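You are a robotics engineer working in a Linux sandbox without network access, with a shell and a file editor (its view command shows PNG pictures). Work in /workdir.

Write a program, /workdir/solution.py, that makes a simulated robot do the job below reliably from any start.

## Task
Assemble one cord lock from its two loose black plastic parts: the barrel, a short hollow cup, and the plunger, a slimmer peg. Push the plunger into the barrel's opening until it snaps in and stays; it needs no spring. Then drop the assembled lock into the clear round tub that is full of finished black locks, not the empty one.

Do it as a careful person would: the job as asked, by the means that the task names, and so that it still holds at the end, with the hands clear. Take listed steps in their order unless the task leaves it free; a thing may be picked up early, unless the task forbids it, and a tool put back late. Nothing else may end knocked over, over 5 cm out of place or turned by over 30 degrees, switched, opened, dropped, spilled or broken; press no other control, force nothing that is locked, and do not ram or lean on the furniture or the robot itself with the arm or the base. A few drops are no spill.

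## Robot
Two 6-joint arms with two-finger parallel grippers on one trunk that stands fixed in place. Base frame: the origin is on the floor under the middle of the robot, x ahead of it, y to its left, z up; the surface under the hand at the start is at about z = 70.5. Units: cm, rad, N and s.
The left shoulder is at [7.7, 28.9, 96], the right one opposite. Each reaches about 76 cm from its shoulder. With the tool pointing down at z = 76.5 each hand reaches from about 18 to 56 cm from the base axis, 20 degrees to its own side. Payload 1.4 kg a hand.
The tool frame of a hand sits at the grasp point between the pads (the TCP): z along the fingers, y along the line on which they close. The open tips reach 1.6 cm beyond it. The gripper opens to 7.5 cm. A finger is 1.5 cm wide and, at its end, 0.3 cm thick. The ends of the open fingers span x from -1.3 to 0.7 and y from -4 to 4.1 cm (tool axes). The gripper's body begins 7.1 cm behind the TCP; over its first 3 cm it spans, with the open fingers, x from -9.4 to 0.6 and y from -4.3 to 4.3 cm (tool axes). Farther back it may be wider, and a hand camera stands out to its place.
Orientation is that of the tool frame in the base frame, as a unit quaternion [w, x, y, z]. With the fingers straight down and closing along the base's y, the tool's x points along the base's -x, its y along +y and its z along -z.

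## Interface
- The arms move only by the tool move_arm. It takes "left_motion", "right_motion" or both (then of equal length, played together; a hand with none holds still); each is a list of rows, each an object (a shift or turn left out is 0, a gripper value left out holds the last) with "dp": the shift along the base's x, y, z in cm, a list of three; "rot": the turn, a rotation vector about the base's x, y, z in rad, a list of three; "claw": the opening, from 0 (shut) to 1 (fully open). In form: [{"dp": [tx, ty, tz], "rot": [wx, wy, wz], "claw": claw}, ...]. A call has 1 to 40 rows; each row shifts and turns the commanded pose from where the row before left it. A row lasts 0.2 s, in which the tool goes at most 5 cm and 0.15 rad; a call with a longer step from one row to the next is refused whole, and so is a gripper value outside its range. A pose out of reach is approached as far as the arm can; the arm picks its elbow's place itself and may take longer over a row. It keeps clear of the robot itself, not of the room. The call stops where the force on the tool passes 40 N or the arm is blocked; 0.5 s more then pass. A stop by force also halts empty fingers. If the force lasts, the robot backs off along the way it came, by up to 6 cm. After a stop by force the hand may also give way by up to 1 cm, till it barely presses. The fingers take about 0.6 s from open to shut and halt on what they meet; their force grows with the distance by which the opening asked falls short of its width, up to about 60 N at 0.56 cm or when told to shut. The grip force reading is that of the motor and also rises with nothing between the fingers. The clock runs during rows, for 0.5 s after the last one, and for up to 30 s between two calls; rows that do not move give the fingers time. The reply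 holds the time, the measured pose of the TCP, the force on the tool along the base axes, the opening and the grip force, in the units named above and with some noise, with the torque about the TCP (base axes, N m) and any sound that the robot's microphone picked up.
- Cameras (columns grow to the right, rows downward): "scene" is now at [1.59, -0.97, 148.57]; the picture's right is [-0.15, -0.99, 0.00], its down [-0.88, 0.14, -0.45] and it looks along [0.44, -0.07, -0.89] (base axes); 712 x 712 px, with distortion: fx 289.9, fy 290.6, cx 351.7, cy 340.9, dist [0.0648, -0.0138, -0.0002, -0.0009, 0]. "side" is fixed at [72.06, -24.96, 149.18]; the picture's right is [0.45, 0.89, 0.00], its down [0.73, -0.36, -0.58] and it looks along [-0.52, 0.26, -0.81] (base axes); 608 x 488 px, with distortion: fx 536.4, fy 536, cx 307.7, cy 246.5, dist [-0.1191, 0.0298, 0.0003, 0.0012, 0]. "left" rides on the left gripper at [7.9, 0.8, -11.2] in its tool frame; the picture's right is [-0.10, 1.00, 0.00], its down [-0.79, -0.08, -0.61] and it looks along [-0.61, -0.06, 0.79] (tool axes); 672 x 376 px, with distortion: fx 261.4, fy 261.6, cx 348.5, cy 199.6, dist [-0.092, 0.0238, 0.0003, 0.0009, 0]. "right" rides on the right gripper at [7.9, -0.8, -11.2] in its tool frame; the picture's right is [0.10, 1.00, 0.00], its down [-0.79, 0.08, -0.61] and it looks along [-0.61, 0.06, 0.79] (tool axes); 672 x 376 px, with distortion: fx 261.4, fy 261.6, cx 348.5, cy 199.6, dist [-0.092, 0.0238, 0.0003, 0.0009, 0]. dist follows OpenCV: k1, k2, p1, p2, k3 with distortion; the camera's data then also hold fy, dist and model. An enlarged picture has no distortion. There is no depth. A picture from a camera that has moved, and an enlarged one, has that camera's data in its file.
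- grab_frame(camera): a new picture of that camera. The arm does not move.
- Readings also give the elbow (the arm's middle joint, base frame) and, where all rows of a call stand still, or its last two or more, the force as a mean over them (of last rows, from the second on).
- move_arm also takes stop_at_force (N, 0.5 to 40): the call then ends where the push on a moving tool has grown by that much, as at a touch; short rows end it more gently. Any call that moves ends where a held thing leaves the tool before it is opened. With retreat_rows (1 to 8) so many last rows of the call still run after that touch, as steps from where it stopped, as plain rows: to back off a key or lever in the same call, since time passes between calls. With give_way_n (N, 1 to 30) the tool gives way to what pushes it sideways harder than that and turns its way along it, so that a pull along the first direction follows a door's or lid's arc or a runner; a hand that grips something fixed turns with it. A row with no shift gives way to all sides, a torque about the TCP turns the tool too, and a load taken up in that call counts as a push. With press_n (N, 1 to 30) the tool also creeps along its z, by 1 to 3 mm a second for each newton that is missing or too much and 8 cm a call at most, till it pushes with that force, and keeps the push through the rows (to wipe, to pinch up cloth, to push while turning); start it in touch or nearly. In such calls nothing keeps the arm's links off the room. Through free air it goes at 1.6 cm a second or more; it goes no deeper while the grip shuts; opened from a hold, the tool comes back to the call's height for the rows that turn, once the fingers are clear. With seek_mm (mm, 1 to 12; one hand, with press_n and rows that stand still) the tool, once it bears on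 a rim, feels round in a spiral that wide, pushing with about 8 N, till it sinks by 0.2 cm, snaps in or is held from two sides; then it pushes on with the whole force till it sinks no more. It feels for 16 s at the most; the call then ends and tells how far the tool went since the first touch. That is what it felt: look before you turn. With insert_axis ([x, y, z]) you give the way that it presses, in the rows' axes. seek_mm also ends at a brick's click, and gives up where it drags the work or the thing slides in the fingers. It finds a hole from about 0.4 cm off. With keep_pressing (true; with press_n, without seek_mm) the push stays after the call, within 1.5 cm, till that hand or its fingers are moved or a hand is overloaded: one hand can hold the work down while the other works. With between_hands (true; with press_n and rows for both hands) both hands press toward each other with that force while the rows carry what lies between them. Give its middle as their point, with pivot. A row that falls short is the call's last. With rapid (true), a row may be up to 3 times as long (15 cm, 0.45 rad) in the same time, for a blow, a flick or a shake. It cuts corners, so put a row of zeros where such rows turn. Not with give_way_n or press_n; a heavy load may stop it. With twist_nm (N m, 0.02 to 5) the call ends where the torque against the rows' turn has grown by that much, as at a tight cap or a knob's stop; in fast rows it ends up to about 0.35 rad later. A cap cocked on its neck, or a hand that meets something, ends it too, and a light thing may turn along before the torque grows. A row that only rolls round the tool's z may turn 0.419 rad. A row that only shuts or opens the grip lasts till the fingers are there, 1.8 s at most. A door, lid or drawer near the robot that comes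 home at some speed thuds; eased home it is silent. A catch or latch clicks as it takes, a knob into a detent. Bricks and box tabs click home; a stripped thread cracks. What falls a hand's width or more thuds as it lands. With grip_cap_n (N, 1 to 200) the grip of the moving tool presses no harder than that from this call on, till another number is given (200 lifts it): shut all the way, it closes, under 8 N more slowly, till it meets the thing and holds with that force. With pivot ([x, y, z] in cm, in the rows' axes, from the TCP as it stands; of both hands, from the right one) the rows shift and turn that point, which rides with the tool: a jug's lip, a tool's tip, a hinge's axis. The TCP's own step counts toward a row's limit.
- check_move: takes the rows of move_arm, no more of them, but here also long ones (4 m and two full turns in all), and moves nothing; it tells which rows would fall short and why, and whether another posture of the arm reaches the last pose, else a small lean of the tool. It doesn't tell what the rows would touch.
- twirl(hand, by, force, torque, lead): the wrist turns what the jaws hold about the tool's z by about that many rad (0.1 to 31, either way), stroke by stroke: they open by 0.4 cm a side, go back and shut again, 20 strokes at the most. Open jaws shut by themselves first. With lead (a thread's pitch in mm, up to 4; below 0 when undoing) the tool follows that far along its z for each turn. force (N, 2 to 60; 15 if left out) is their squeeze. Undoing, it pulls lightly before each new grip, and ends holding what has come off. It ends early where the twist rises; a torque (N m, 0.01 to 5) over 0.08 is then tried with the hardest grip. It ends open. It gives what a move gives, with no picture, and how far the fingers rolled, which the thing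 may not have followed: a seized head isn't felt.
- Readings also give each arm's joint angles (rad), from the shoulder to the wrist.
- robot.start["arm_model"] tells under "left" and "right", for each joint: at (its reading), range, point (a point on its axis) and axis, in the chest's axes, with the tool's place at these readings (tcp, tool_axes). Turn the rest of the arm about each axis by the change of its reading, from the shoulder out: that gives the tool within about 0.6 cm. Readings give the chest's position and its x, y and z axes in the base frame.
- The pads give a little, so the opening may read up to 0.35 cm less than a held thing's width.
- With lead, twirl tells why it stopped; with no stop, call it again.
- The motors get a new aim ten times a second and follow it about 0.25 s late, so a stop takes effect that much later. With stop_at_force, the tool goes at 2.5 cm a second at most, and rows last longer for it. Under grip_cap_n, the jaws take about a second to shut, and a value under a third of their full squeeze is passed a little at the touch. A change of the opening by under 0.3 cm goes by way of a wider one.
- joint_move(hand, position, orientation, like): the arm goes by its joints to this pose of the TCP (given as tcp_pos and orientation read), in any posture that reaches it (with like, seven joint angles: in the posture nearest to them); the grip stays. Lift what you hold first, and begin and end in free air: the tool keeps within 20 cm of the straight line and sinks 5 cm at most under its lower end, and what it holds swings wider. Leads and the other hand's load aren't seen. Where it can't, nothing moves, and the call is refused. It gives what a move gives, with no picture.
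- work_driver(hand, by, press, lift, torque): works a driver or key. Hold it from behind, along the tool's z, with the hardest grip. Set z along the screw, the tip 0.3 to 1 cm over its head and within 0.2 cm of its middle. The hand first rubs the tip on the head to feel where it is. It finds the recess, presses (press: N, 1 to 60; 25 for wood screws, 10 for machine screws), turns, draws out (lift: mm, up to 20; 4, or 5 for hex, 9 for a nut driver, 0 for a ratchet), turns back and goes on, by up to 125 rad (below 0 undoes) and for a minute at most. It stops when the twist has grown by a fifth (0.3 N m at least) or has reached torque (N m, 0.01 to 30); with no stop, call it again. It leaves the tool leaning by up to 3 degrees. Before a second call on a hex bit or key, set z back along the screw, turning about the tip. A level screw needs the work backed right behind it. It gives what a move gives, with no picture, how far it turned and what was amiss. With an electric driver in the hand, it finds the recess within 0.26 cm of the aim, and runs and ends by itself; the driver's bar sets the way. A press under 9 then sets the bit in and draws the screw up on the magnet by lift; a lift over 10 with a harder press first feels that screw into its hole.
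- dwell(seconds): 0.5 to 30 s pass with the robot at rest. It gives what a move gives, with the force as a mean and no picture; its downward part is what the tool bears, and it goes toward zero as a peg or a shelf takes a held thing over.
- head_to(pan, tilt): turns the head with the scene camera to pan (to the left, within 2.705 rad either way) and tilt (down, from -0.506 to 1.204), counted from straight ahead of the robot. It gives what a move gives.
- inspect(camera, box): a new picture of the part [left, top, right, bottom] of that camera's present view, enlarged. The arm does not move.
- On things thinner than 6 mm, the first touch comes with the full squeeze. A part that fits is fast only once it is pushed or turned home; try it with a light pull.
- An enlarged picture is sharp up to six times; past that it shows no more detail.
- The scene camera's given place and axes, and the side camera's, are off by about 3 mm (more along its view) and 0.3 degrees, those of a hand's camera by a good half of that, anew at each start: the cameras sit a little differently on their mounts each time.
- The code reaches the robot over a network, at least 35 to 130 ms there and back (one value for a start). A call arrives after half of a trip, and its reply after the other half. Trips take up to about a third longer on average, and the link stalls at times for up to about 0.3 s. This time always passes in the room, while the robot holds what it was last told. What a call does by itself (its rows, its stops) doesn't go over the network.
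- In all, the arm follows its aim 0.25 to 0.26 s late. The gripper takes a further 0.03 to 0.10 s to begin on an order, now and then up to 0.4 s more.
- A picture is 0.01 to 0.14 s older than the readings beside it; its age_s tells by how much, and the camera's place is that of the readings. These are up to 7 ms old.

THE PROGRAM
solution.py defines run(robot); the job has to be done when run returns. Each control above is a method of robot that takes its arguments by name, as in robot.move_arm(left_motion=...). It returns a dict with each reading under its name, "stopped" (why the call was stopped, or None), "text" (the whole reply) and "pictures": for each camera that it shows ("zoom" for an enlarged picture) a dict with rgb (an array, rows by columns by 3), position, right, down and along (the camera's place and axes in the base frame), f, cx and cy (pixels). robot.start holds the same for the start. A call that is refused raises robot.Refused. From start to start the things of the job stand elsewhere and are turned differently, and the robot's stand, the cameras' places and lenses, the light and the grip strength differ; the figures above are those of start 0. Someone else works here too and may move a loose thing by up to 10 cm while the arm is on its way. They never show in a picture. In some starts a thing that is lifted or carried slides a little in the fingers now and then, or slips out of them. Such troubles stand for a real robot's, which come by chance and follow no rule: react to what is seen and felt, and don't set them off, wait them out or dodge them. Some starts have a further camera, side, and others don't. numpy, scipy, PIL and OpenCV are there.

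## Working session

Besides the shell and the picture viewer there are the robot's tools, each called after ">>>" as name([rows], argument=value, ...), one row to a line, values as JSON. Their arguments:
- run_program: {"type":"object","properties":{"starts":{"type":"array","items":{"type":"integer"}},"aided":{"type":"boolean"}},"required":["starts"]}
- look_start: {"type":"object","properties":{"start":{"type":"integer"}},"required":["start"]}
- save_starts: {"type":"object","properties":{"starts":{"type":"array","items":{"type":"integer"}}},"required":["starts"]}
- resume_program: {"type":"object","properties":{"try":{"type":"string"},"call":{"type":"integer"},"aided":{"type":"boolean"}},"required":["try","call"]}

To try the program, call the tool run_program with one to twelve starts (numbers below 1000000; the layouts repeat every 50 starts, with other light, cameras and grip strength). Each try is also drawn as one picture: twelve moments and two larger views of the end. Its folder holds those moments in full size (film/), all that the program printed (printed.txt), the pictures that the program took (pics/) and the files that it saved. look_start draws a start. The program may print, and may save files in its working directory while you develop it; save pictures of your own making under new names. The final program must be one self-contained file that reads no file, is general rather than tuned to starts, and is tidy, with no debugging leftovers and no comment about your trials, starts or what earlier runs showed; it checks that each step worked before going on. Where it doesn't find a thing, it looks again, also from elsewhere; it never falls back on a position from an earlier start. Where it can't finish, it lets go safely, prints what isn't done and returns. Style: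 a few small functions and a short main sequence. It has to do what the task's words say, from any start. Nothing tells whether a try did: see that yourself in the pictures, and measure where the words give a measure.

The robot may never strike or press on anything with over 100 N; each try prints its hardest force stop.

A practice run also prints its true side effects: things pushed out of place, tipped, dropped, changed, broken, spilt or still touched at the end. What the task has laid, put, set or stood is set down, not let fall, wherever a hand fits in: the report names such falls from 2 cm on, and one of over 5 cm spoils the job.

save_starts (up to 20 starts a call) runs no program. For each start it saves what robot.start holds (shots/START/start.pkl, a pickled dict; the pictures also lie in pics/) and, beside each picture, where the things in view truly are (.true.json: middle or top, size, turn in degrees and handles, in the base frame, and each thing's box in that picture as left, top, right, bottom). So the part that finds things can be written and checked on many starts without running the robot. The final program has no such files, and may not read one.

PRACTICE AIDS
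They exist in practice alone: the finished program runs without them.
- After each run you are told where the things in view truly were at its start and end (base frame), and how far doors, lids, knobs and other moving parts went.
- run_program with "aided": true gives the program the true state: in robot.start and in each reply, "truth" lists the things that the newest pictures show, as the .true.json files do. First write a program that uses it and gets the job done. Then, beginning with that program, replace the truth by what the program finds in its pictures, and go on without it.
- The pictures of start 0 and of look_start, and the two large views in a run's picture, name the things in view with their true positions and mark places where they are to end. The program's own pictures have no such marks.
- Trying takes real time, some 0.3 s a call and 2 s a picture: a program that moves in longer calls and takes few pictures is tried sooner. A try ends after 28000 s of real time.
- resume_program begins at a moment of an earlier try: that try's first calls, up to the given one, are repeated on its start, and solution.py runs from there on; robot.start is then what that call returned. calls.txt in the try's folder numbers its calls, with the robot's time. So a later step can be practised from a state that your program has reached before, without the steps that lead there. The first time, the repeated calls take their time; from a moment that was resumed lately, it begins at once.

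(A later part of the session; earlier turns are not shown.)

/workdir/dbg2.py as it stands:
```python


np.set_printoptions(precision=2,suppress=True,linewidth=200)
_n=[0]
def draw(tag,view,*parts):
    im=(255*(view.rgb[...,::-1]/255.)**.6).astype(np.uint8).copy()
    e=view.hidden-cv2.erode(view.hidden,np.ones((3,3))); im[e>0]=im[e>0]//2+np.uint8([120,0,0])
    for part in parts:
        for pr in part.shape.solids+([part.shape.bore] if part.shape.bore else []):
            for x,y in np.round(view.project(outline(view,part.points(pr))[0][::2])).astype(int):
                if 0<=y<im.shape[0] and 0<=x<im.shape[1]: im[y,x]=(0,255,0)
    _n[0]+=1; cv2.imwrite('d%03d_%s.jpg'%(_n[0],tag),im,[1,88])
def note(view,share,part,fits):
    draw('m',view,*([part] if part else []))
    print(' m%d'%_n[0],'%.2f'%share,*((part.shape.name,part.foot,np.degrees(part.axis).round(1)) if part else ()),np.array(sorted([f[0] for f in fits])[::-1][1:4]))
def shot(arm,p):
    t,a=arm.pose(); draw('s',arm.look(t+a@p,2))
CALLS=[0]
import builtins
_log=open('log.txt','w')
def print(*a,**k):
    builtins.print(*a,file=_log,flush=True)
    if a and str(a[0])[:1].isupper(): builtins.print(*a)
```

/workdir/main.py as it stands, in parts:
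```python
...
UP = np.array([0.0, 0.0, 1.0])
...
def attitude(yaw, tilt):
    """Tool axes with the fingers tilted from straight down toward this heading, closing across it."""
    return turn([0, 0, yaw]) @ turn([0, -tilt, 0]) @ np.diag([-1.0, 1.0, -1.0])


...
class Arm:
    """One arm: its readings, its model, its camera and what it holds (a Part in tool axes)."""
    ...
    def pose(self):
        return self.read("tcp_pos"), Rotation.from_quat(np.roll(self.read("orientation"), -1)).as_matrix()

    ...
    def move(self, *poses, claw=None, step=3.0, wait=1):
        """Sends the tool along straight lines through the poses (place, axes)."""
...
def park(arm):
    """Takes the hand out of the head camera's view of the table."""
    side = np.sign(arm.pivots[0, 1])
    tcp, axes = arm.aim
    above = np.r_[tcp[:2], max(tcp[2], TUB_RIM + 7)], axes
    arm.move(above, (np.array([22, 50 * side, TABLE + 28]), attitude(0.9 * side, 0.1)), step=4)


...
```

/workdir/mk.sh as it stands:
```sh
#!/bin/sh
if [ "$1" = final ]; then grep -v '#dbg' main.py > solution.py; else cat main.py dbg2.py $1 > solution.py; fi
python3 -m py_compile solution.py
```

View /workdir/v/a.png

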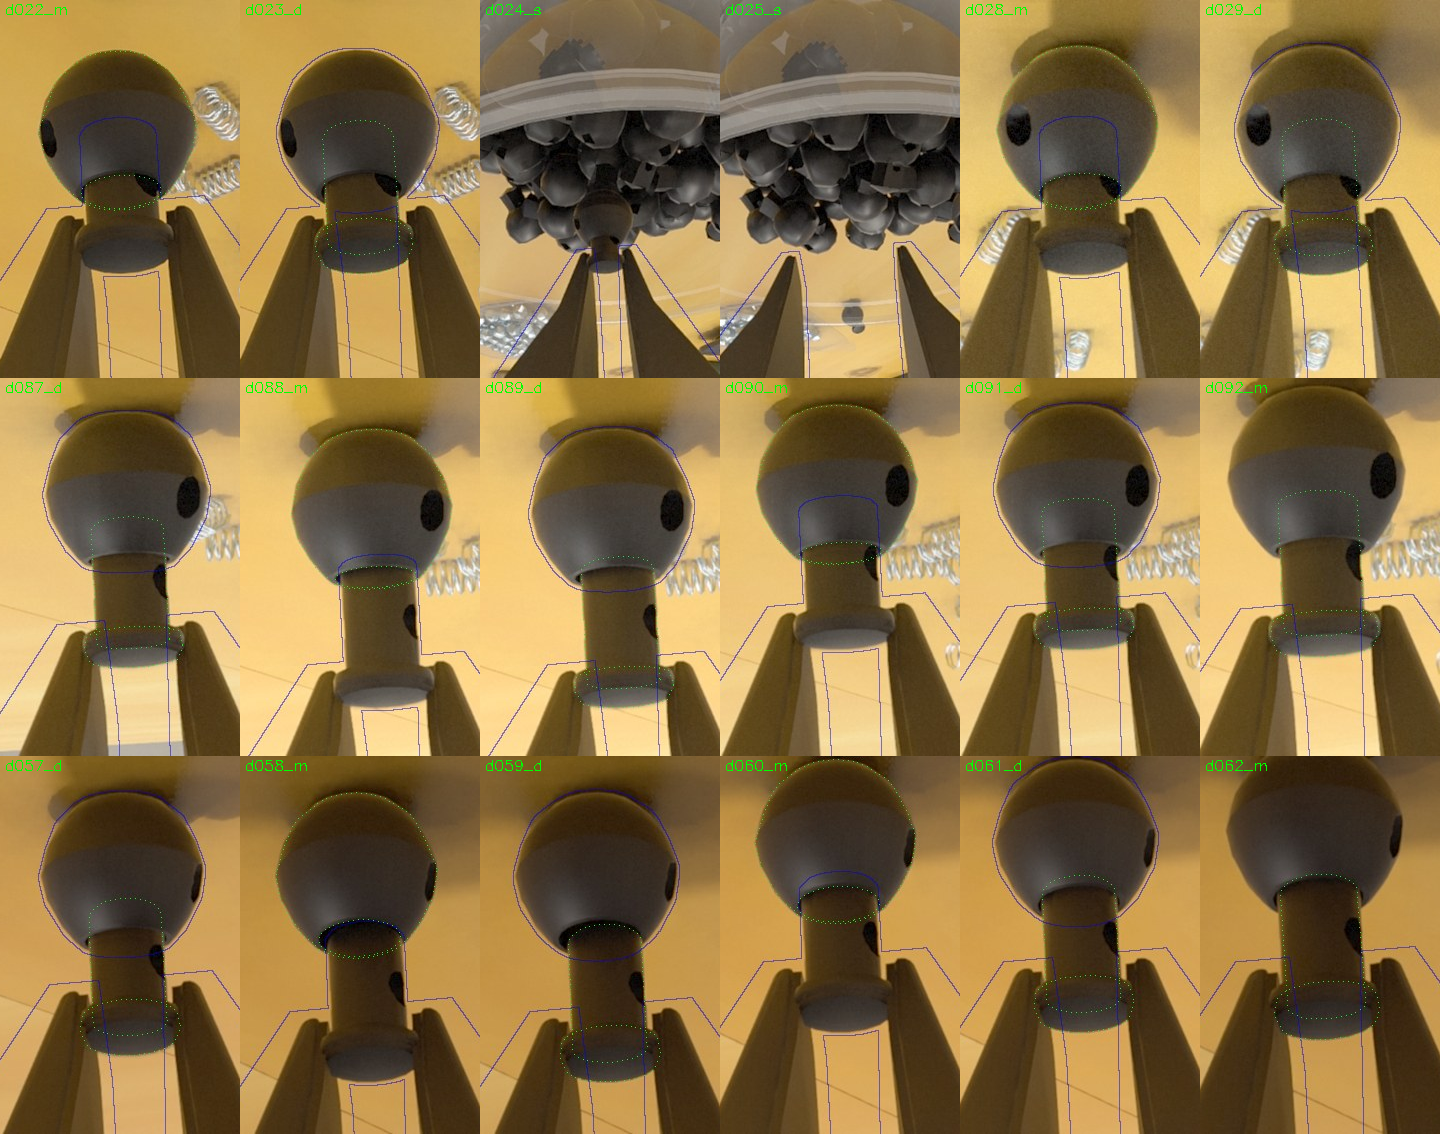

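```bash
cd /workdir; cat > e_x.py <<'EOF'

def run(robot):
    arm = Arm(robot, "left")
    park(arm)
    axes=attitude(-.4,.7); t=np.array([61.,7,98.5])
    try: arm.move((t,axes),(t-22*UP,axes))
    except Setback as e: print("E",e)
    print("T",arm.reply["text"][:420], arm.reply["stopped"], arm.aim[0], arm.pose()[0], list(arm.reply))
    arm.aim=arm.pose(); p=arm.pose()[0]
    arm.move((p-[10,0,0],arm.aim[1]),wait=3); print("T",arm.pose()[0]-p)
EOF
./mk.sh e_x.py
```

```text
(no output)
```

>>> run_program(starts=[2])

```text
start 2: the program ran to its end; ended at 11 s after 3 calls; force stops 0; side effects: none; picture: runs/024_start2/film.png
truly, at the start (base frame, cm): lock barrel middle [43.3, 19.8, 71.2], turned -150.0 degrees; tub of cord locks middle [40.0, -8.5, 73.8], turned -97.0 degrees; bag of springs middle [45.4, -35.2, 71.7]; empty clear tub middle [66.2, -10.5, 73.8], turned -90.0 degrees; lock plunger middle [64.5, 5.0, 71.2], turned -90.0 degrees
truly, at the end (base frame, cm): lock barrel middle [43.3, 19.8, 71.2], turned -150.0 degrees; tub of cord locks middle [40.0, -8.5, 73.8], turned -97.0 degrees; lock plunger middle [64.5, 5.0, 71.2], turned -90.0 degrees; empty clear tub middle [66.2, -10.5, 73.8], turned -90.0 degrees; bag of springs middle [45.4, -35.2, 71.7]; kitchen scale middle [75.5, -28.5, 71.4], turned -90.0 degrees; kitchen scale tare button middle [66.9, -34.0, 72.4], slid to -0.0 (shut 0.0, open 0.2)
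truly, parts that move: kitchen scale tare button slides from 0 (shut) to 2 (open) mm: -0 at the start, -0 to -0 on the way, -0 at the end
T time_s: 8.9
left_tcp_pos: [61.51, 6.96, 77.44]
left_orientation: [0.343, 0.183, 0.919, -0.066]
left_wrist_force: [0.5, 0.0, 0.6]
left_moment: [0.03, 0.03, 0.04]
left_gripper_width: 7.5
left_grip_force: 0.0
left_joint angles: [0.394, 1.047, 0.0, 1.204, 0.178, 1.576, 0.002]
left_elbow: [28.91, 20.4, 109.2]
right_tcp_pos: [31.94, -10.16, 96.3]
right_orientation: [0.006, -0.001, 1.0, 0.002]
right_wrist_force: [0.2, -0.1, None [61.   7.  76.5] [61.51  6.96 77.44] ['stopped', 'text', 'time_s', 'left_tcp_pos', 'left_orientation', 'left_wrist_force', 'left_moment', 'left_gripper_width', 'left_grip_force', 'left_joint angles', 'left_elbow', 'right_tcp_pos', 'right_orientation', 'right_wrist_force', 'right_moment', 'right_gripper_width', 'right_grip_force', 'right_joint angles', 'right_elbow', "left joints allow a turn about the tool's z of", 'chest position', 'chest axes', 'head pan, tilt', 'pictures']
T [-10.6    0.3   -1.72]
```

```bash
cd /workdir; ls; cat mk.sh; cat dbg2.py; wc main.py
```

```text
__pycache__
an1.py
an2.py
an3.py
body.py
body_snap.py
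core.py
crop.py
dbg.py
dbg2.py
e_entry.py
e_step.py
e_x.py
fit0.py
fit1.py
kin.py
layouts.json
lib0.py
lib1.py
main.py
main_v1.py
mk.sh
mont.py
off.py
pics
rch.py
runs
shots
solution.py
start0
summ.py
sv.py
t1.py
t2.py
t3.py
tile.py
tips.py
v
#!/bin/sh
if [ "$1" = final ]; then grep -v '#dbg' main.py > solution.py; else cat main.py dbg2.py $1 > solution.py; fi
python3 -m py_compile solution.py


np.set_printoptions(precision=2,suppress=True,linewidth=200)
_n=[0]
def draw(tag,view,*parts):
    im=(255*(view.rgb[...,::-1]/255.)**.6).astype(np.uint8).copy()
    e=view.hidden-cv2.erode(view.hidden,np.ones((3,3))); im[e>0]=im[e>0]//2+np.uint8([120,0,0])
    for part in parts:
        for pr in part.shape.solids+([part.shape.bore] if part.shape.bore else []):
            for x,y in np.round(view.project(outline(view,part.points(pr))[0][::2])).astype(int):
                if 0<=y<im.shape[0] and 0<=x<im.shape[1]: im[y,x]=(0,255,0)
    _n[0]+=1; cv2.imwrite('d%03d_%s.jpg'%(_n[0],tag),im,[1,88])
def note(view,share,part,fits):
    draw('m',view,*([part] if part else []))
    print(' m%d'%_n[0],'%.2f'%share,*((part.shape.name,part.foot,np.degrees(part.axis).round(1)) if part else ()),np.array(sorted([f[0] for f in fits])[::-1][1:4]))
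def shot(arm,p):
    t,a=arm.pose(); draw('s',arm.look(t+a@p,2))
CALLS=[0]
import builtins
_log=open('log.txt','w')
def print(*a,**k):
    builtins.print(*a,file=_log,flush=True)
    if a and str(a[0])[:1].isupper(): builtins.print(*a)
  702  4240 33554 main.py
```

```bash
cd /workdir; cat -n main.py | sed -n 1,420p
```

```text
     1	"""Assembles one cord lock and puts it into the tub of finished locks.
     2	
     3	The head camera finds the things. The left hand's camera then measures each part by fitting its outline, and steers
     4	the grip, the way into the bore and the check of the snap. Lengths are in cm, angles in rad, forces in N.
     5	"""
     6	from collections import namedtuple
     7	
     8	import cv2
     9	import numpy as np
    10	from scipy.ndimage import map_coordinates
    11	from scipy.spatial.transform import Rotation
    12	
    13	UP = np.array([0.0, 0.0, 1.0])
    14	TABLE = 70.5
    15	TUB_RADIUS, TUB_RIM, TUB_FILL = 6.8, TABLE + 6.6, TABLE + 3.8
    16	CELL = 0.15  # grid of the table's chart
    17	
    18	JOINTS = [0, 1, 3, 4, 5, 6]  # the joints that move
    19	STIFFNESS = np.array([8000, 8000, 8000, 1050, 1000, 1000])  # N cm / rad
    20	FINE = [1, 3, 4]  # shoulder, wrist pitch and wrist yaw make the small moves
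    21	CREEP, PLAY = 0.1, np.array([1.8, 0.6])  # their least step; the play that friction leaves to the first two
    22	FINGERTIP = np.array([0.55, 0.0, 1.6])  # the fingers' corner on the camera's side, in tool axes
    23	TILTS = (0.6, 0.65, 0.7, 0.75, 0.8, 0.85, 0.9, 0.95)  # outward tilts of the tool: its camera then sees the parts from the side
    24	
    25	# Both parts are bodies of revolution, made of convex solids given as (radius, height) pairs.
    26	Shape = namedtuple("Shape", "name solids bore")
    27	LENGTH = 1.5  # of either part
    28	SEAT = 0.69  # how deep the plunger sits once it has snapped in
    29	GRIP_HEIGHT = 0.95  # of the fingers' corner above the plunger's tip
    30	STEEPEST = 1.0  # with more tilt the camera comes too near the table
    31	LEAN = 0.2  # of the plunger while its edge goes into the bore
    32	BALL = [(.527, 0), (.719, .193), (.831, .467), (.907, .74), (.856, .994), (.674, 1.328), (.507, LENGTH)]
    33	SHAFT, HEAD = [(.38, 0), (.405, .03), (.405, 1.3)], [(.525, 1.24), (.546, 1.37), (.495, LENGTH)]
    34	BARREL = Shape("barrel", [BALL], [(.459, LENGTH)])
    35	PLUNGER = Shape("plunger", [SHAFT, HEAD], None)
    36	
    37	
    38	class Setback(Exception):
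    39	    """A step did not work out."""
    40	
    41	
    42	# ---------------------------------------------------------------- geometry
    43	
    44	def unit(v):
    45	    return np.asarray(v, float) / np.linalg.norm(v)
    46	
    47	
    48	def turn(vector):
    49	    return cv2.Rodrigues(np.asarray(vector, float))[0]
    50	
    51	
    52	def rotvec(matrix):
    53	    return Rotation.from_matrix(matrix).as_rotvec()
    54	
    55	
    56	def swing(a, b):
    57	    """The shortest turn that takes direction a to direction b."""
    58	    normal = np.cross(a, b) + 1e-12
    59	    return turn(unit(normal) * np.arctan2(np.linalg.norm(normal), np.dot(a, b)))
    60	
    61	
    62	def heading(yaw):
    63	    return np.array([np.cos(yaw), np.sin(yaw), 0.0])
    64	
    65	
    66	def attitude(yaw, tilt):
    67	    """Tool axes with the fingers tilted from straight down toward this heading, closing across it."""
    68	    return turn([0, 0, yaw]) @ turn([0, -tilt, 0]) @ np.diag([-1.0, 1.0, -1.0])
    69	
    70	
    71	def apart(a, b):
    72	    return np.hypot(*(a - b)[:2])
    73	
    74	
    75	class Part(namedtuple("Part", "shape foot axis")):
    76	    """A shape with the middle of its lower end and its direction."""
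    77	
    78	    def at(self, height):
    79	        return self.foot + height * self.axis
    80	
    81	    def placed(self, origin, axes):
    82	        return Part(self.shape, origin + axes @ self.foot, axes @ self.axis)
    83	
    84	    def relative(self, origin, axes):
    85	        return Part(self.shape, axes.T @ (self.foot - origin), axes.T @ self.axis)
    86	
    87	    def points(self, profile):
    88	        angles = np.linspace(0, 2 * np.pi, 40, endpoint=False)
    89	        rings = [np.c_[r * np.cos(angles), r * np.sin(angles), np.full(40, h)] for r, h in profile]
    90	        return self.foot + np.vstack(rings) @ swing(UP, self.axis).T
    91	
    92	
    93	# ---------------------------------------------------------------- pictures
    94	
    95	class View:
    96	    """A picture with its camera; `hidden` marks the pixels that are known to show something else."""
    97	
    98	    def __init__(self, picture):
    99	        self.rgb = picture["rgb"]
   100	        self.eye = np.array(picture["position"], float)
   101	        self.axes = Rotation.from_matrix(np.transpose([picture[k] for k in ("right", "down", "along")])).as_matrix()
   102	        self.f, self.centre = picture["f"], np.array([picture["cx"], picture["cy"]])
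   103	        self.dist = picture.get("dist", [0, 0])
   104	        self.light = cv2.GaussianBlur(np.sqrt(self.rgb[..., 0] + np.float32(4)), (0, 0), 1.0)
   105	        self.hidden = np.zeros(self.light.shape, np.uint8)
   106	
   107	    def changed(self, **fields):
   108	        other = View.__new__(View)
   109	        other.__dict__.update(self.__dict__, **fields)
   110	        return other
   111	
   112	    def project(self, points):
   113	        v = (points - self.eye) @ self.axes
   114	        xy = v[..., :2] / v[..., 2:]
   115	        r2 = (xy ** 2).sum(-1, keepdims=True)
   116	        return xy * (1 + self.dist[0] * r2 + self.dist[1] * r2 ** 2) * self.f + self.centre
   117	
   118	    def ray(self, uv):
   119	        """The direction through a pixel of an enlarged picture, with depth 1."""
   120	        return self.axes @ np.append((uv - self.centre) / self.f, 1.0)
   121	
   122	    def depth(self, point):
   123	        return (point - self.eye) @ self.axes[:, 2]
   124	
   125	    def hull(self, points):
   126	        return points[cv2.convexHull(self.project(points).astype(np.float32), returnPoints=False)[:, 0]]
   127	
   128	    def mask(self, solids):
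   129	        mask = np.zeros(self.light.shape, np.uint8)
   130	        for points in solids:
   131	            cv2.fillConvexPoly(mask, np.int32(self.project(self.hull(points)) * 16), 1, shift=4)
   132	        return mask
   133	
   134	    def silhouette(self, part):
   135	        return self.mask([part.points(profile) for profile in part.shape.solids])
   136	
   137	    def without(self, part):
   138	        return self.changed(hidden=self.hidden | cv2.dilate(self.silhouette(part), np.ones((7, 7))))
   139	
   140	
   141	def enlarge(robot, camera, lens, point, zoom):
   142	    size = np.array(lens.rgb.shape[1::-1])
   143	    half = size / zoom / 2
   144	    uv = np.clip(lens.project(point), half, size - half)
   145	    return View(robot.inspect(camera=camera, box=np.r_[uv - half, uv + half].clip(0).tolist())["pictures"]["zoom"])
   146	
   147	
   148	def peaks(score, least, spacing):
   149	    """The places (row, column) where the score is highest, in falling order."""
   150	    score = score.copy()
   151	    while score.max() > least:
   152	        row, column = np.unravel_index(score.argmax(), score.shape)
   153	        yield row, column
   154	        cv2.circle(score, (column, row), int(spacing), -1, -1)
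   155	
   156	
   157	# ---------------------------------------------------------------- measuring a part by its outline
   158	
   159	def outline(view, points):
   160	    """Evenly spaced points of a convex solid's outline, with their outward normals in the picture."""
   161	    points = view.hull(points)
   162	    points = np.vstack([points, points[:1]])
   163	    sides = np.diff(view.project(points), axis=0)
   164	    lengths = np.linalg.norm(sides, axis=1)
   165	    ends = np.r_[0, np.cumsum(lengths)]
   166	    along = np.arange(0, ends[-1], 2.5)
   167	    k = np.searchsorted(ends, along, side="right") - 1
   168	    share = ((along - ends[k]) / lengths[k])[:, None]
   169	    return points[k] * (1 - share) + points[k + 1] * share, np.c_[sides[k, 1], -sides[k, 0]] / lengths[k, None]
   170	
   171	
   172	def edges(view, uv, normals, reach):
   173	    """Where along each normal the picture brightens most, and how strongly."""
   174	    steps = np.arange(-reach - 0.5, reach + 0.6, 0.5)
   175	    spots = uv[:, None] + steps[:, None] * normals[:, None]
   176	    values = map_coordinates(view.light, [spots[..., 1], spots[..., 0]], order=1, mode="nearest")
   177	    rise, steps = values[:, 2:] - values[:, :-2], steps[1:-1]
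   178	    k = np.argmax(rise * (1 - 0.5 * (steps / reach) ** 2), axis=1).clip(1, len(steps) - 2)
   179	    a, b, c = (rise[np.arange(len(k)), k + d] for d in (-1, 0, 1))
   180	    return steps[k] + 0.5 * np.clip(0.5 * (a - c) / np.minimum(a - 2 * b + c, -1e-6), -1, 1), b
   181	
   182	
   183	def misfit(view, part, reach, with_bore):
   184	    """For the visible points of the outline: how they shift with the part, how far off the edges lie, which count."""
   185	    inside = cv2.erode(view.silhouette(part), np.ones((5, 5)))
   186	    contours = [(solid, 0.3, view.hidden | inside) for solid in part.shape.solids]
   187	    if with_bore and part.shape.bore and part.axis @ unit(view.eye - part.foot) > 0.15:
   188	        contours.append((part.shape.bore, 0.08, view.hidden))
   189	    results = []
   190	    for profile, least, hidden in contours:
   191	        points, normals = outline(view, part.points(profile))
   192	        uv = view.project(points)
   193	        seen = map_coordinates(hidden, uv.T[::-1], order=0, cval=1) == 0
   194	        if profile is BALL:  # its lower half mirrors the table
   195	            seen &= points[:, 2] > part.at(LENGTH / 2)[2] - 0.1
   196	        points, normals, uv = points[seen], normals[seen], uv[seen]
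   197	        miss, strength = edges(view, uv, normals, reach)
   198	        nudges = [*np.eye(3)] + [np.cross(d, points - part.foot) for d in np.eye(3)]
   199	        slopes = [((view.project(points + 0.01 * d) - uv) * normals).sum(1) * 100 for d in nudges]
   200	        results.append((np.transpose(slopes), miss, strength > least))
   201	    return [np.concatenate(column) for column in zip(*results)]
   202	
   203	
   204	def fit(view, guess, sway=0.1):
   205	    """Fits a part's outline to the picture's edges: (share of the outline that was found, part)."""
   206	    part, prior = guess, np.diag([2.0] * 3 + [4 / sway] * 3)
   207	    for scale in (1, 1, .7, .5, .35, .25, .2, .15, .15):
   208	        reach = max(2.0, 0.2 * scale * view.f / view.depth(part.foot))
   209	        slopes, miss, clear = misfit(view, part, reach, with_bore=scale < 1)
   210	        pull = prior @ np.r_[guess.foot - part.foot, np.cross(part.axis, guess.axis)]
   211	        change = np.zeros(6)
   212	        for _ in range(5):
   213	            weight = clear / (1 + ((miss - slopes @ change) / (0.4 + 3 * scale ** 2)) ** 2)
   214	            change = np.linalg.solve(slopes.T * weight @ slopes + prior ** 2, slopes.T * weight @ miss + prior @ pull)
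   215	        part = Part(part.shape, part.foot + change[:3].clip(-1, 1), turn(change[3:]) @ part.axis)
   216	    return np.sum(clear & (np.abs(miss) < 1.6)) / max(len(miss), 40), part
   217	
   218	
   219	def matches(view, guess, slack):
   220	    """Slides a part's silhouette over the picture, by up to slack: the parts at the places that are darkest for it."""
   221	    depth, uv = view.depth(guess.foot), view.project(guess.foot)
   222	    shrink = min(1.0, 24 * depth / view.f)
   223	    light = np.log(np.where(view.hidden, np.median(view.light), view.light))
   224	    light = cv2.resize(light, None, fx=shrink, fy=shrink, interpolation=cv2.INTER_AREA)
   225	    stamp = view.changed(f=view.f * shrink, centre=(view.centre - uv) * shrink + 70, light=np.zeros((141, 141)))
   226	    inside = stamp.silhouette(guess)
   227	    ring = cv2.dilate(inside, np.ones((7, 7))) - inside
   228	    score = cv2.filter2D(light, -1, np.float32(ring / ring.sum() - inside / inside.sum()))
   229	    rows, columns = np.indices(score.shape)
   230	    pixels = stamp.f / depth
   231	    score[np.hypot(columns - uv[0] * shrink, rows - uv[1] * shrink) > slack * pixels] = 0
   232	    for row, column in peaks(score, max(0.06, 0.5 * score.max()), pixels):
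   233	        yield guess._replace(foot=view.eye + depth * view.ray((np.array([column, row]) + 0.5) / shrink - 0.5))
   234	
   235	
   236	def measure(view, guesses, slack, sway=0.1):
   237	    """The part that fits the picture best, from one or more guesses of how it stands; None if none fits."""
   238	    fits = [fit(view, start, sway) for guess in guesses for start in matches(view, guess, slack)]
   239	    share, part = max(fits, key=lambda result: result[0], default=(0, None))
   240	    note(view, share, part, fits)  #dbg
   241	    return part if share > 0.7 else None
   242	
   243	
   244	# ---------------------------------------------------------------- the look from the head
   245	
   246	def chart(view, height):
   247	    """The picture spread out on a level plane: (places, colours)."""
   248	    x, y = np.meshgrid(np.arange(18, 84, CELL), np.arange(-42, 44, CELL), indexing="ij")
   249	    places = np.dstack([x, y, np.full_like(x, height)])
   250	    uv = view.project(places).astype(np.float32)
   251	    return places, cv2.remap(view.rgb.astype(np.float32), uv, None, cv2.INTER_LINEAR, borderMode=cv2.BORDER_REPLICATE)
   252	
   253	
   254	def ring_mean(image, inner, outer, sector=None):
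   255	    n = int(outer / CELL) + 1
   256	    x, y = np.mgrid[-n:n + 1, -n:n + 1] * CELL
   257	    kernel = (np.hypot(x, y) >= inner) & (np.hypot(x, y) <= outer)
   258	    if sector is not None:
   259	        kernel &= np.arctan2(y, x) // (np.pi / 4) % 8 == sector
   260	    return cv2.filter2D(image, -1, np.float32(kernel / kernel.sum()))
   261	
   262	
   263	def find_tubs(view):
   264	    """The middles of the clear tubs' rims: (all of them, those with black contents)."""
   265	    places, colours = chart(view, TUB_RIM)
   266	    pale = np.uint8(np.clip(150 * colours[..., 2] / (colours[..., 0] + 8), 0, 255))
   267	    ridge = np.clip((np.float32(pale) - cv2.medianBlur(pale, 13)) / 9, -1, 1)
   268	    rims = list(peaks(ring_mean(ridge, TUB_RADIUS - 0.15, TUB_RADIUS + 0.15), 0.42, 10 / CELL))
   269	    dark = ring_mean(colours[..., 0], 0, 3) < 0.45 * np.median(colours[..., 0])
   270	    return [places[at] for at in rims], [places[at] for at in rims if dark[at]]
   271	
   272	
   273	def find_spots(view, tubs):
   274	    """The small black things on the table, the plainest first: (those as wide as a barrel, the slimmer ones)."""
   275	    places, colours = chart(view, TABLE + LENGTH / 2)
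   276	    red, green, blue = cv2.split(colours)
   277	    yellow = cv2.blur((green - blue) / (red + 8), (5, 5))
   278	    wood = cv2.morphologyEx(np.uint8(yellow > 0.7 * np.median(yellow)), cv2.MORPH_OPEN, np.ones((9, 9)))
   279	    contour = max(cv2.findContours(wood, cv2.RETR_EXTERNAL, cv2.CHAIN_APPROX_SIMPLE)[0], key=cv2.contourArea)
   280	    table = cv2.fillConvexPoly(np.zeros_like(wood), cv2.convexHull(contour), 1)
   281	    light = np.log(np.maximum(red, 0.2 * np.median(red)))
   282	    core, flank = ring_mean(light, 0, 0.4), ring_mean(light, 0.55, 0.85)
   283	    around = np.sort([ring_mean(light, 1.4, 2.0, sector) for sector in range(8)], axis=0)[1]
   284	    wide, slim = [], []
   285	    for at in peaks((around - (2 * core + flank) / 3) * table, 0.3, 1.5 / CELL):
   286	        if all(apart(places[at], tub) > TUB_RADIUS + 1 for tub in tubs) and core[at] < np.median(light) - 0.8:
   287	            (wide if flank[at] - core[at] < 0.3 * (around[at] - core[at]) else slim).append(places[at])
   288	            print("spot", places[at], "core %.2f flank %.2f around %.2f" % tuple(np.array([core[at], flank[at], around[at]]) - np.median(light)))  #dbg
   289	    return wide, slim
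   290	
   291	
   292	def overview(robot):
   293	    lens = View(robot.grab_frame(camera="scene")["pictures"]["scene"])
   294	    return enlarge(robot, "scene", lens, np.array([48.0, 2.0, TABLE]), 800 / lens.f)
   295	
   296	
   297	# ---------------------------------------------------------------- the arm
   298	
   299	class Arm:
   300	    """One arm: its readings, its model, its camera and what it holds (a Part in tool axes)."""
   301	
   302	    def __init__(self, robot, side):
   303	        self.robot, self.side, self.reply = robot, side, robot.start
   304	        model, chest = robot.start["arm_model"][side], np.array(robot.start["chest position"])
   305	        self.zero, self.range = np.array(model["at"])[JOINTS], np.array(model["range"])[JOINTS]
   306	        self.pivots = np.array(model["point"])[JOINTS] + chest
   307	        self.hinges = [unit(model["axis"][j]) for j in JOINTS]
   308	        self.rest = model["tcp"] + chest, Rotation.from_matrix(np.transpose(model["tool_axes"])).as_matrix()
   309	        self.aim = tcp, axes = self.pose()
   310	        self.lens = View(robot.start["pictures"][side])
   311	        self.mount = axes.T @ (self.lens.eye - tcp), axes.T @ self.lens.axes
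   312	        self.tip, self.skew, self.lag, self.held = FINGERTIP, np.eye(3), 0.4 * UP, None
   313	
   314	    def read(self, name):
   315	        return np.array(self.reply[f"{self.side}_{name}"])
   316	
   317	    def pose(self):
   318	        return self.read("tcp_pos"), Rotation.from_quat(np.roll(self.read("orientation"), -1)).as_matrix()
   319	
   320	    def bearing(self, point):
   321	        return np.arctan2(*(point - self.pivots[0])[1::-1])
   322	
   323	    def forward(self, angles):
   324	        """The tool's place, axes and Jacobian at these joint angles."""
   325	        rot, shift, pivots, hinges = np.eye(3), np.zeros(3), [], []
   326	        for pivot, hinge, angle in zip(self.pivots, self.hinges, angles - self.zero):
   327	            pivots.append(rot @ pivot + shift)
   328	            hinges.append(rot @ hinge)
   329	            rot = rot @ turn(hinge * angle)
   330	            shift = pivots[-1] - rot @ pivot
   331	        tcp = rot @ self.rest[0] + shift
   332	        return tcp, rot @ self.rest[1], np.vstack([np.cross(hinges, tcp - pivots).T, np.transpose(hinges)])
   333	
   334	    def solve(self, tcp, axes, margin=0.0):
   335	        """The joint angles for a pose, or None if it is out of reach."""
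   336	        angles = self.zero
   337	        for _ in range(40):
   338	            at, rot, jacobian = self.forward(angles)
   339	            error = np.r_[tcp - at, 20 * rotvec(axes @ rot.T)]
   340	            if np.linalg.norm(error) < 1e-3:
   341	                return angles
   342	            jacobian[3:] *= 20
   343	            step = np.linalg.solve(jacobian.T @ jacobian + 0.05 * np.eye(6), jacobian.T @ error)
   344	            angles = angles + step * min(1, 0.4 / np.abs(step).max())
   345	            angles = np.clip(angles, self.range[:, 0] + margin, self.range[:, 1] - margin)
   346	        return None
   347	
   348	    def move(self, *poses, claw=None, step=3.0, wait=1):
   349	        """Sends the tool along straight lines through the poses (place, axes)."""
   350	        rows = []
   351	        for tcp, axes in poses:
   352	            shift, spin = tcp - self.aim[0], rotvec(axes @ self.aim[1].T)
   353	            count = int(max(np.linalg.norm(shift) / step, np.linalg.norm(spin) / min(0.12, 0.2 * step))) + 1
   354	            rows += [{"dp": (shift / count).tolist(), "rot": (spin / count).tolist()} for _ in range(count)]
   355	            self.aim = tcp, axes
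   356	        rows += [{"dp": [0, 0, 0]} for _ in range(wait)]
   357	        if claw is not None:
   358	            rows[0]["claw"] = claw
   359	        for first in range(0, len(rows), 40):
   360	            self.reply = self.robot.move_arm(**{f"{self.side}_motion": rows[first:first + 40]})
   361	            CALLS[0] += 1  #dbg
   362	            if self.reply["stopped"]:
   363	                self.aim = self.pose()
   364	                raise Setback(f"the arm stopped: {self.reply['stopped']}")
   365	
   366	    def rise(self, height, **options):
   367	        tcp, axes = self.aim
   368	        self.move((np.r_[tcp[:2], self.pose()[0][2] + height], axes), **options)
   369	
   370	    def lower(self, tcp, axes):
   371	        """Comes down on a pose from above, so that the joints' friction leaves the same lag as the time before."""
   372	        self.move((tcp - self.lag + 2.5 * UP, axes), (tcp - self.lag + 2.2 * UP, axes), step=1.5, wait=0)
   373	        self.move((tcp - self.lag, axes), step=0.7)
   374	        self.lag = self.lag + 0.8 * (self.pose()[0] - tcp)
   375	
   376	    def angles(self):
   377	        """The joint angles of the commanded pose."""
   378	        angles = self.solve(*self.aim)
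   379	        if angles is None:
   380	            raise Setback("the hand is at the end of its reach")
   381	        return angles
   382	
   383	    def strokes(self, point):
   384	        """How a point in tool axes moves for each rad that the shoulder, the wrist's pitch or its yaw turns alone."""
   385	        _, axes, jacobian = self.forward(self.angles())
   386	        return (jacobian[:3] + np.cross(jacobian[3:].T, axes @ point).T)[:, FINE]
   387	
   388	    def nudge(self, point, shift, tolerance):
   389	        """Shifts a point in tool axes a little. Shoulder and pitch creep on until they have done their shares."""
   390	        strokes = self.strokes(point)
   391	        levers = np.linalg.norm(strokes, axis=0)
   392	        angles, start = self.angles(), self.pose()[0]
   393	        wanted = np.linalg.solve(strokes / levers, shift)
   394	        steps, spent = np.array([0, 0, 0.7 * abs(wanted[2])]), np.zeros(3)
   395	        while True:
   396	            done = np.linalg.solve(self.strokes(np.zeros(3)), self.pose()[0] - start) * levers
   397	            left = (np.sign(wanted) * (wanted - done))[:2]
   398	            steps[:2] = np.maximum(0.5 * left, CREEP) * (left > tolerance) * ((spent - np.abs(wanted))[:2] < PLAY)
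   399	            if not steps.any():
   400	                return
   401	            angles[FINE] += np.sign(wanted) * steps / levers
   402	            self.move(self.forward(angles)[:2], step=0.4, wait=0)
   403	            steps, spent = np.zeros(3), spent + steps
   404	
   405	    def look(self, point, zoom):
   406	        """An enlarged picture round a point, with the tool's pose and with the fingers marked as hidden."""
   407	        tcp, axes = self.pose()
   408	        lens = self.lens.changed(eye=tcp + axes @ self.mount[0], axes=axes @ self.mount[1])
   409	        view = enlarge(self.robot, self.side, lens, point, zoom)
   410	        axes = view.axes @ self.mount[1].T
   411	        view.tool = view.eye - axes @ self.mount[0], axes
   412	        gap = self.read("gripper_width") / 2
   413	        finger = np.array([[x, gap + y, z] for x, y, z in [
   414	            (.05, -.1, .12), (.05, .45, .12), (-1.3, -.1, .12), (-1.3, .45, .12),
   415	            (.1, -.1, -6), (.1, 2.2, -6), (-6, -.1, -6), (-6, 2.2, -6)]])
   416	        view.hidden = view.mask([view.tool[0] + (self.tip + finger * [1, side, 1]) @ axes.T for side in (1, -1)])
   417	        return view
   418	
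   419	
   420	def fingertip_ray(view, corner):
```

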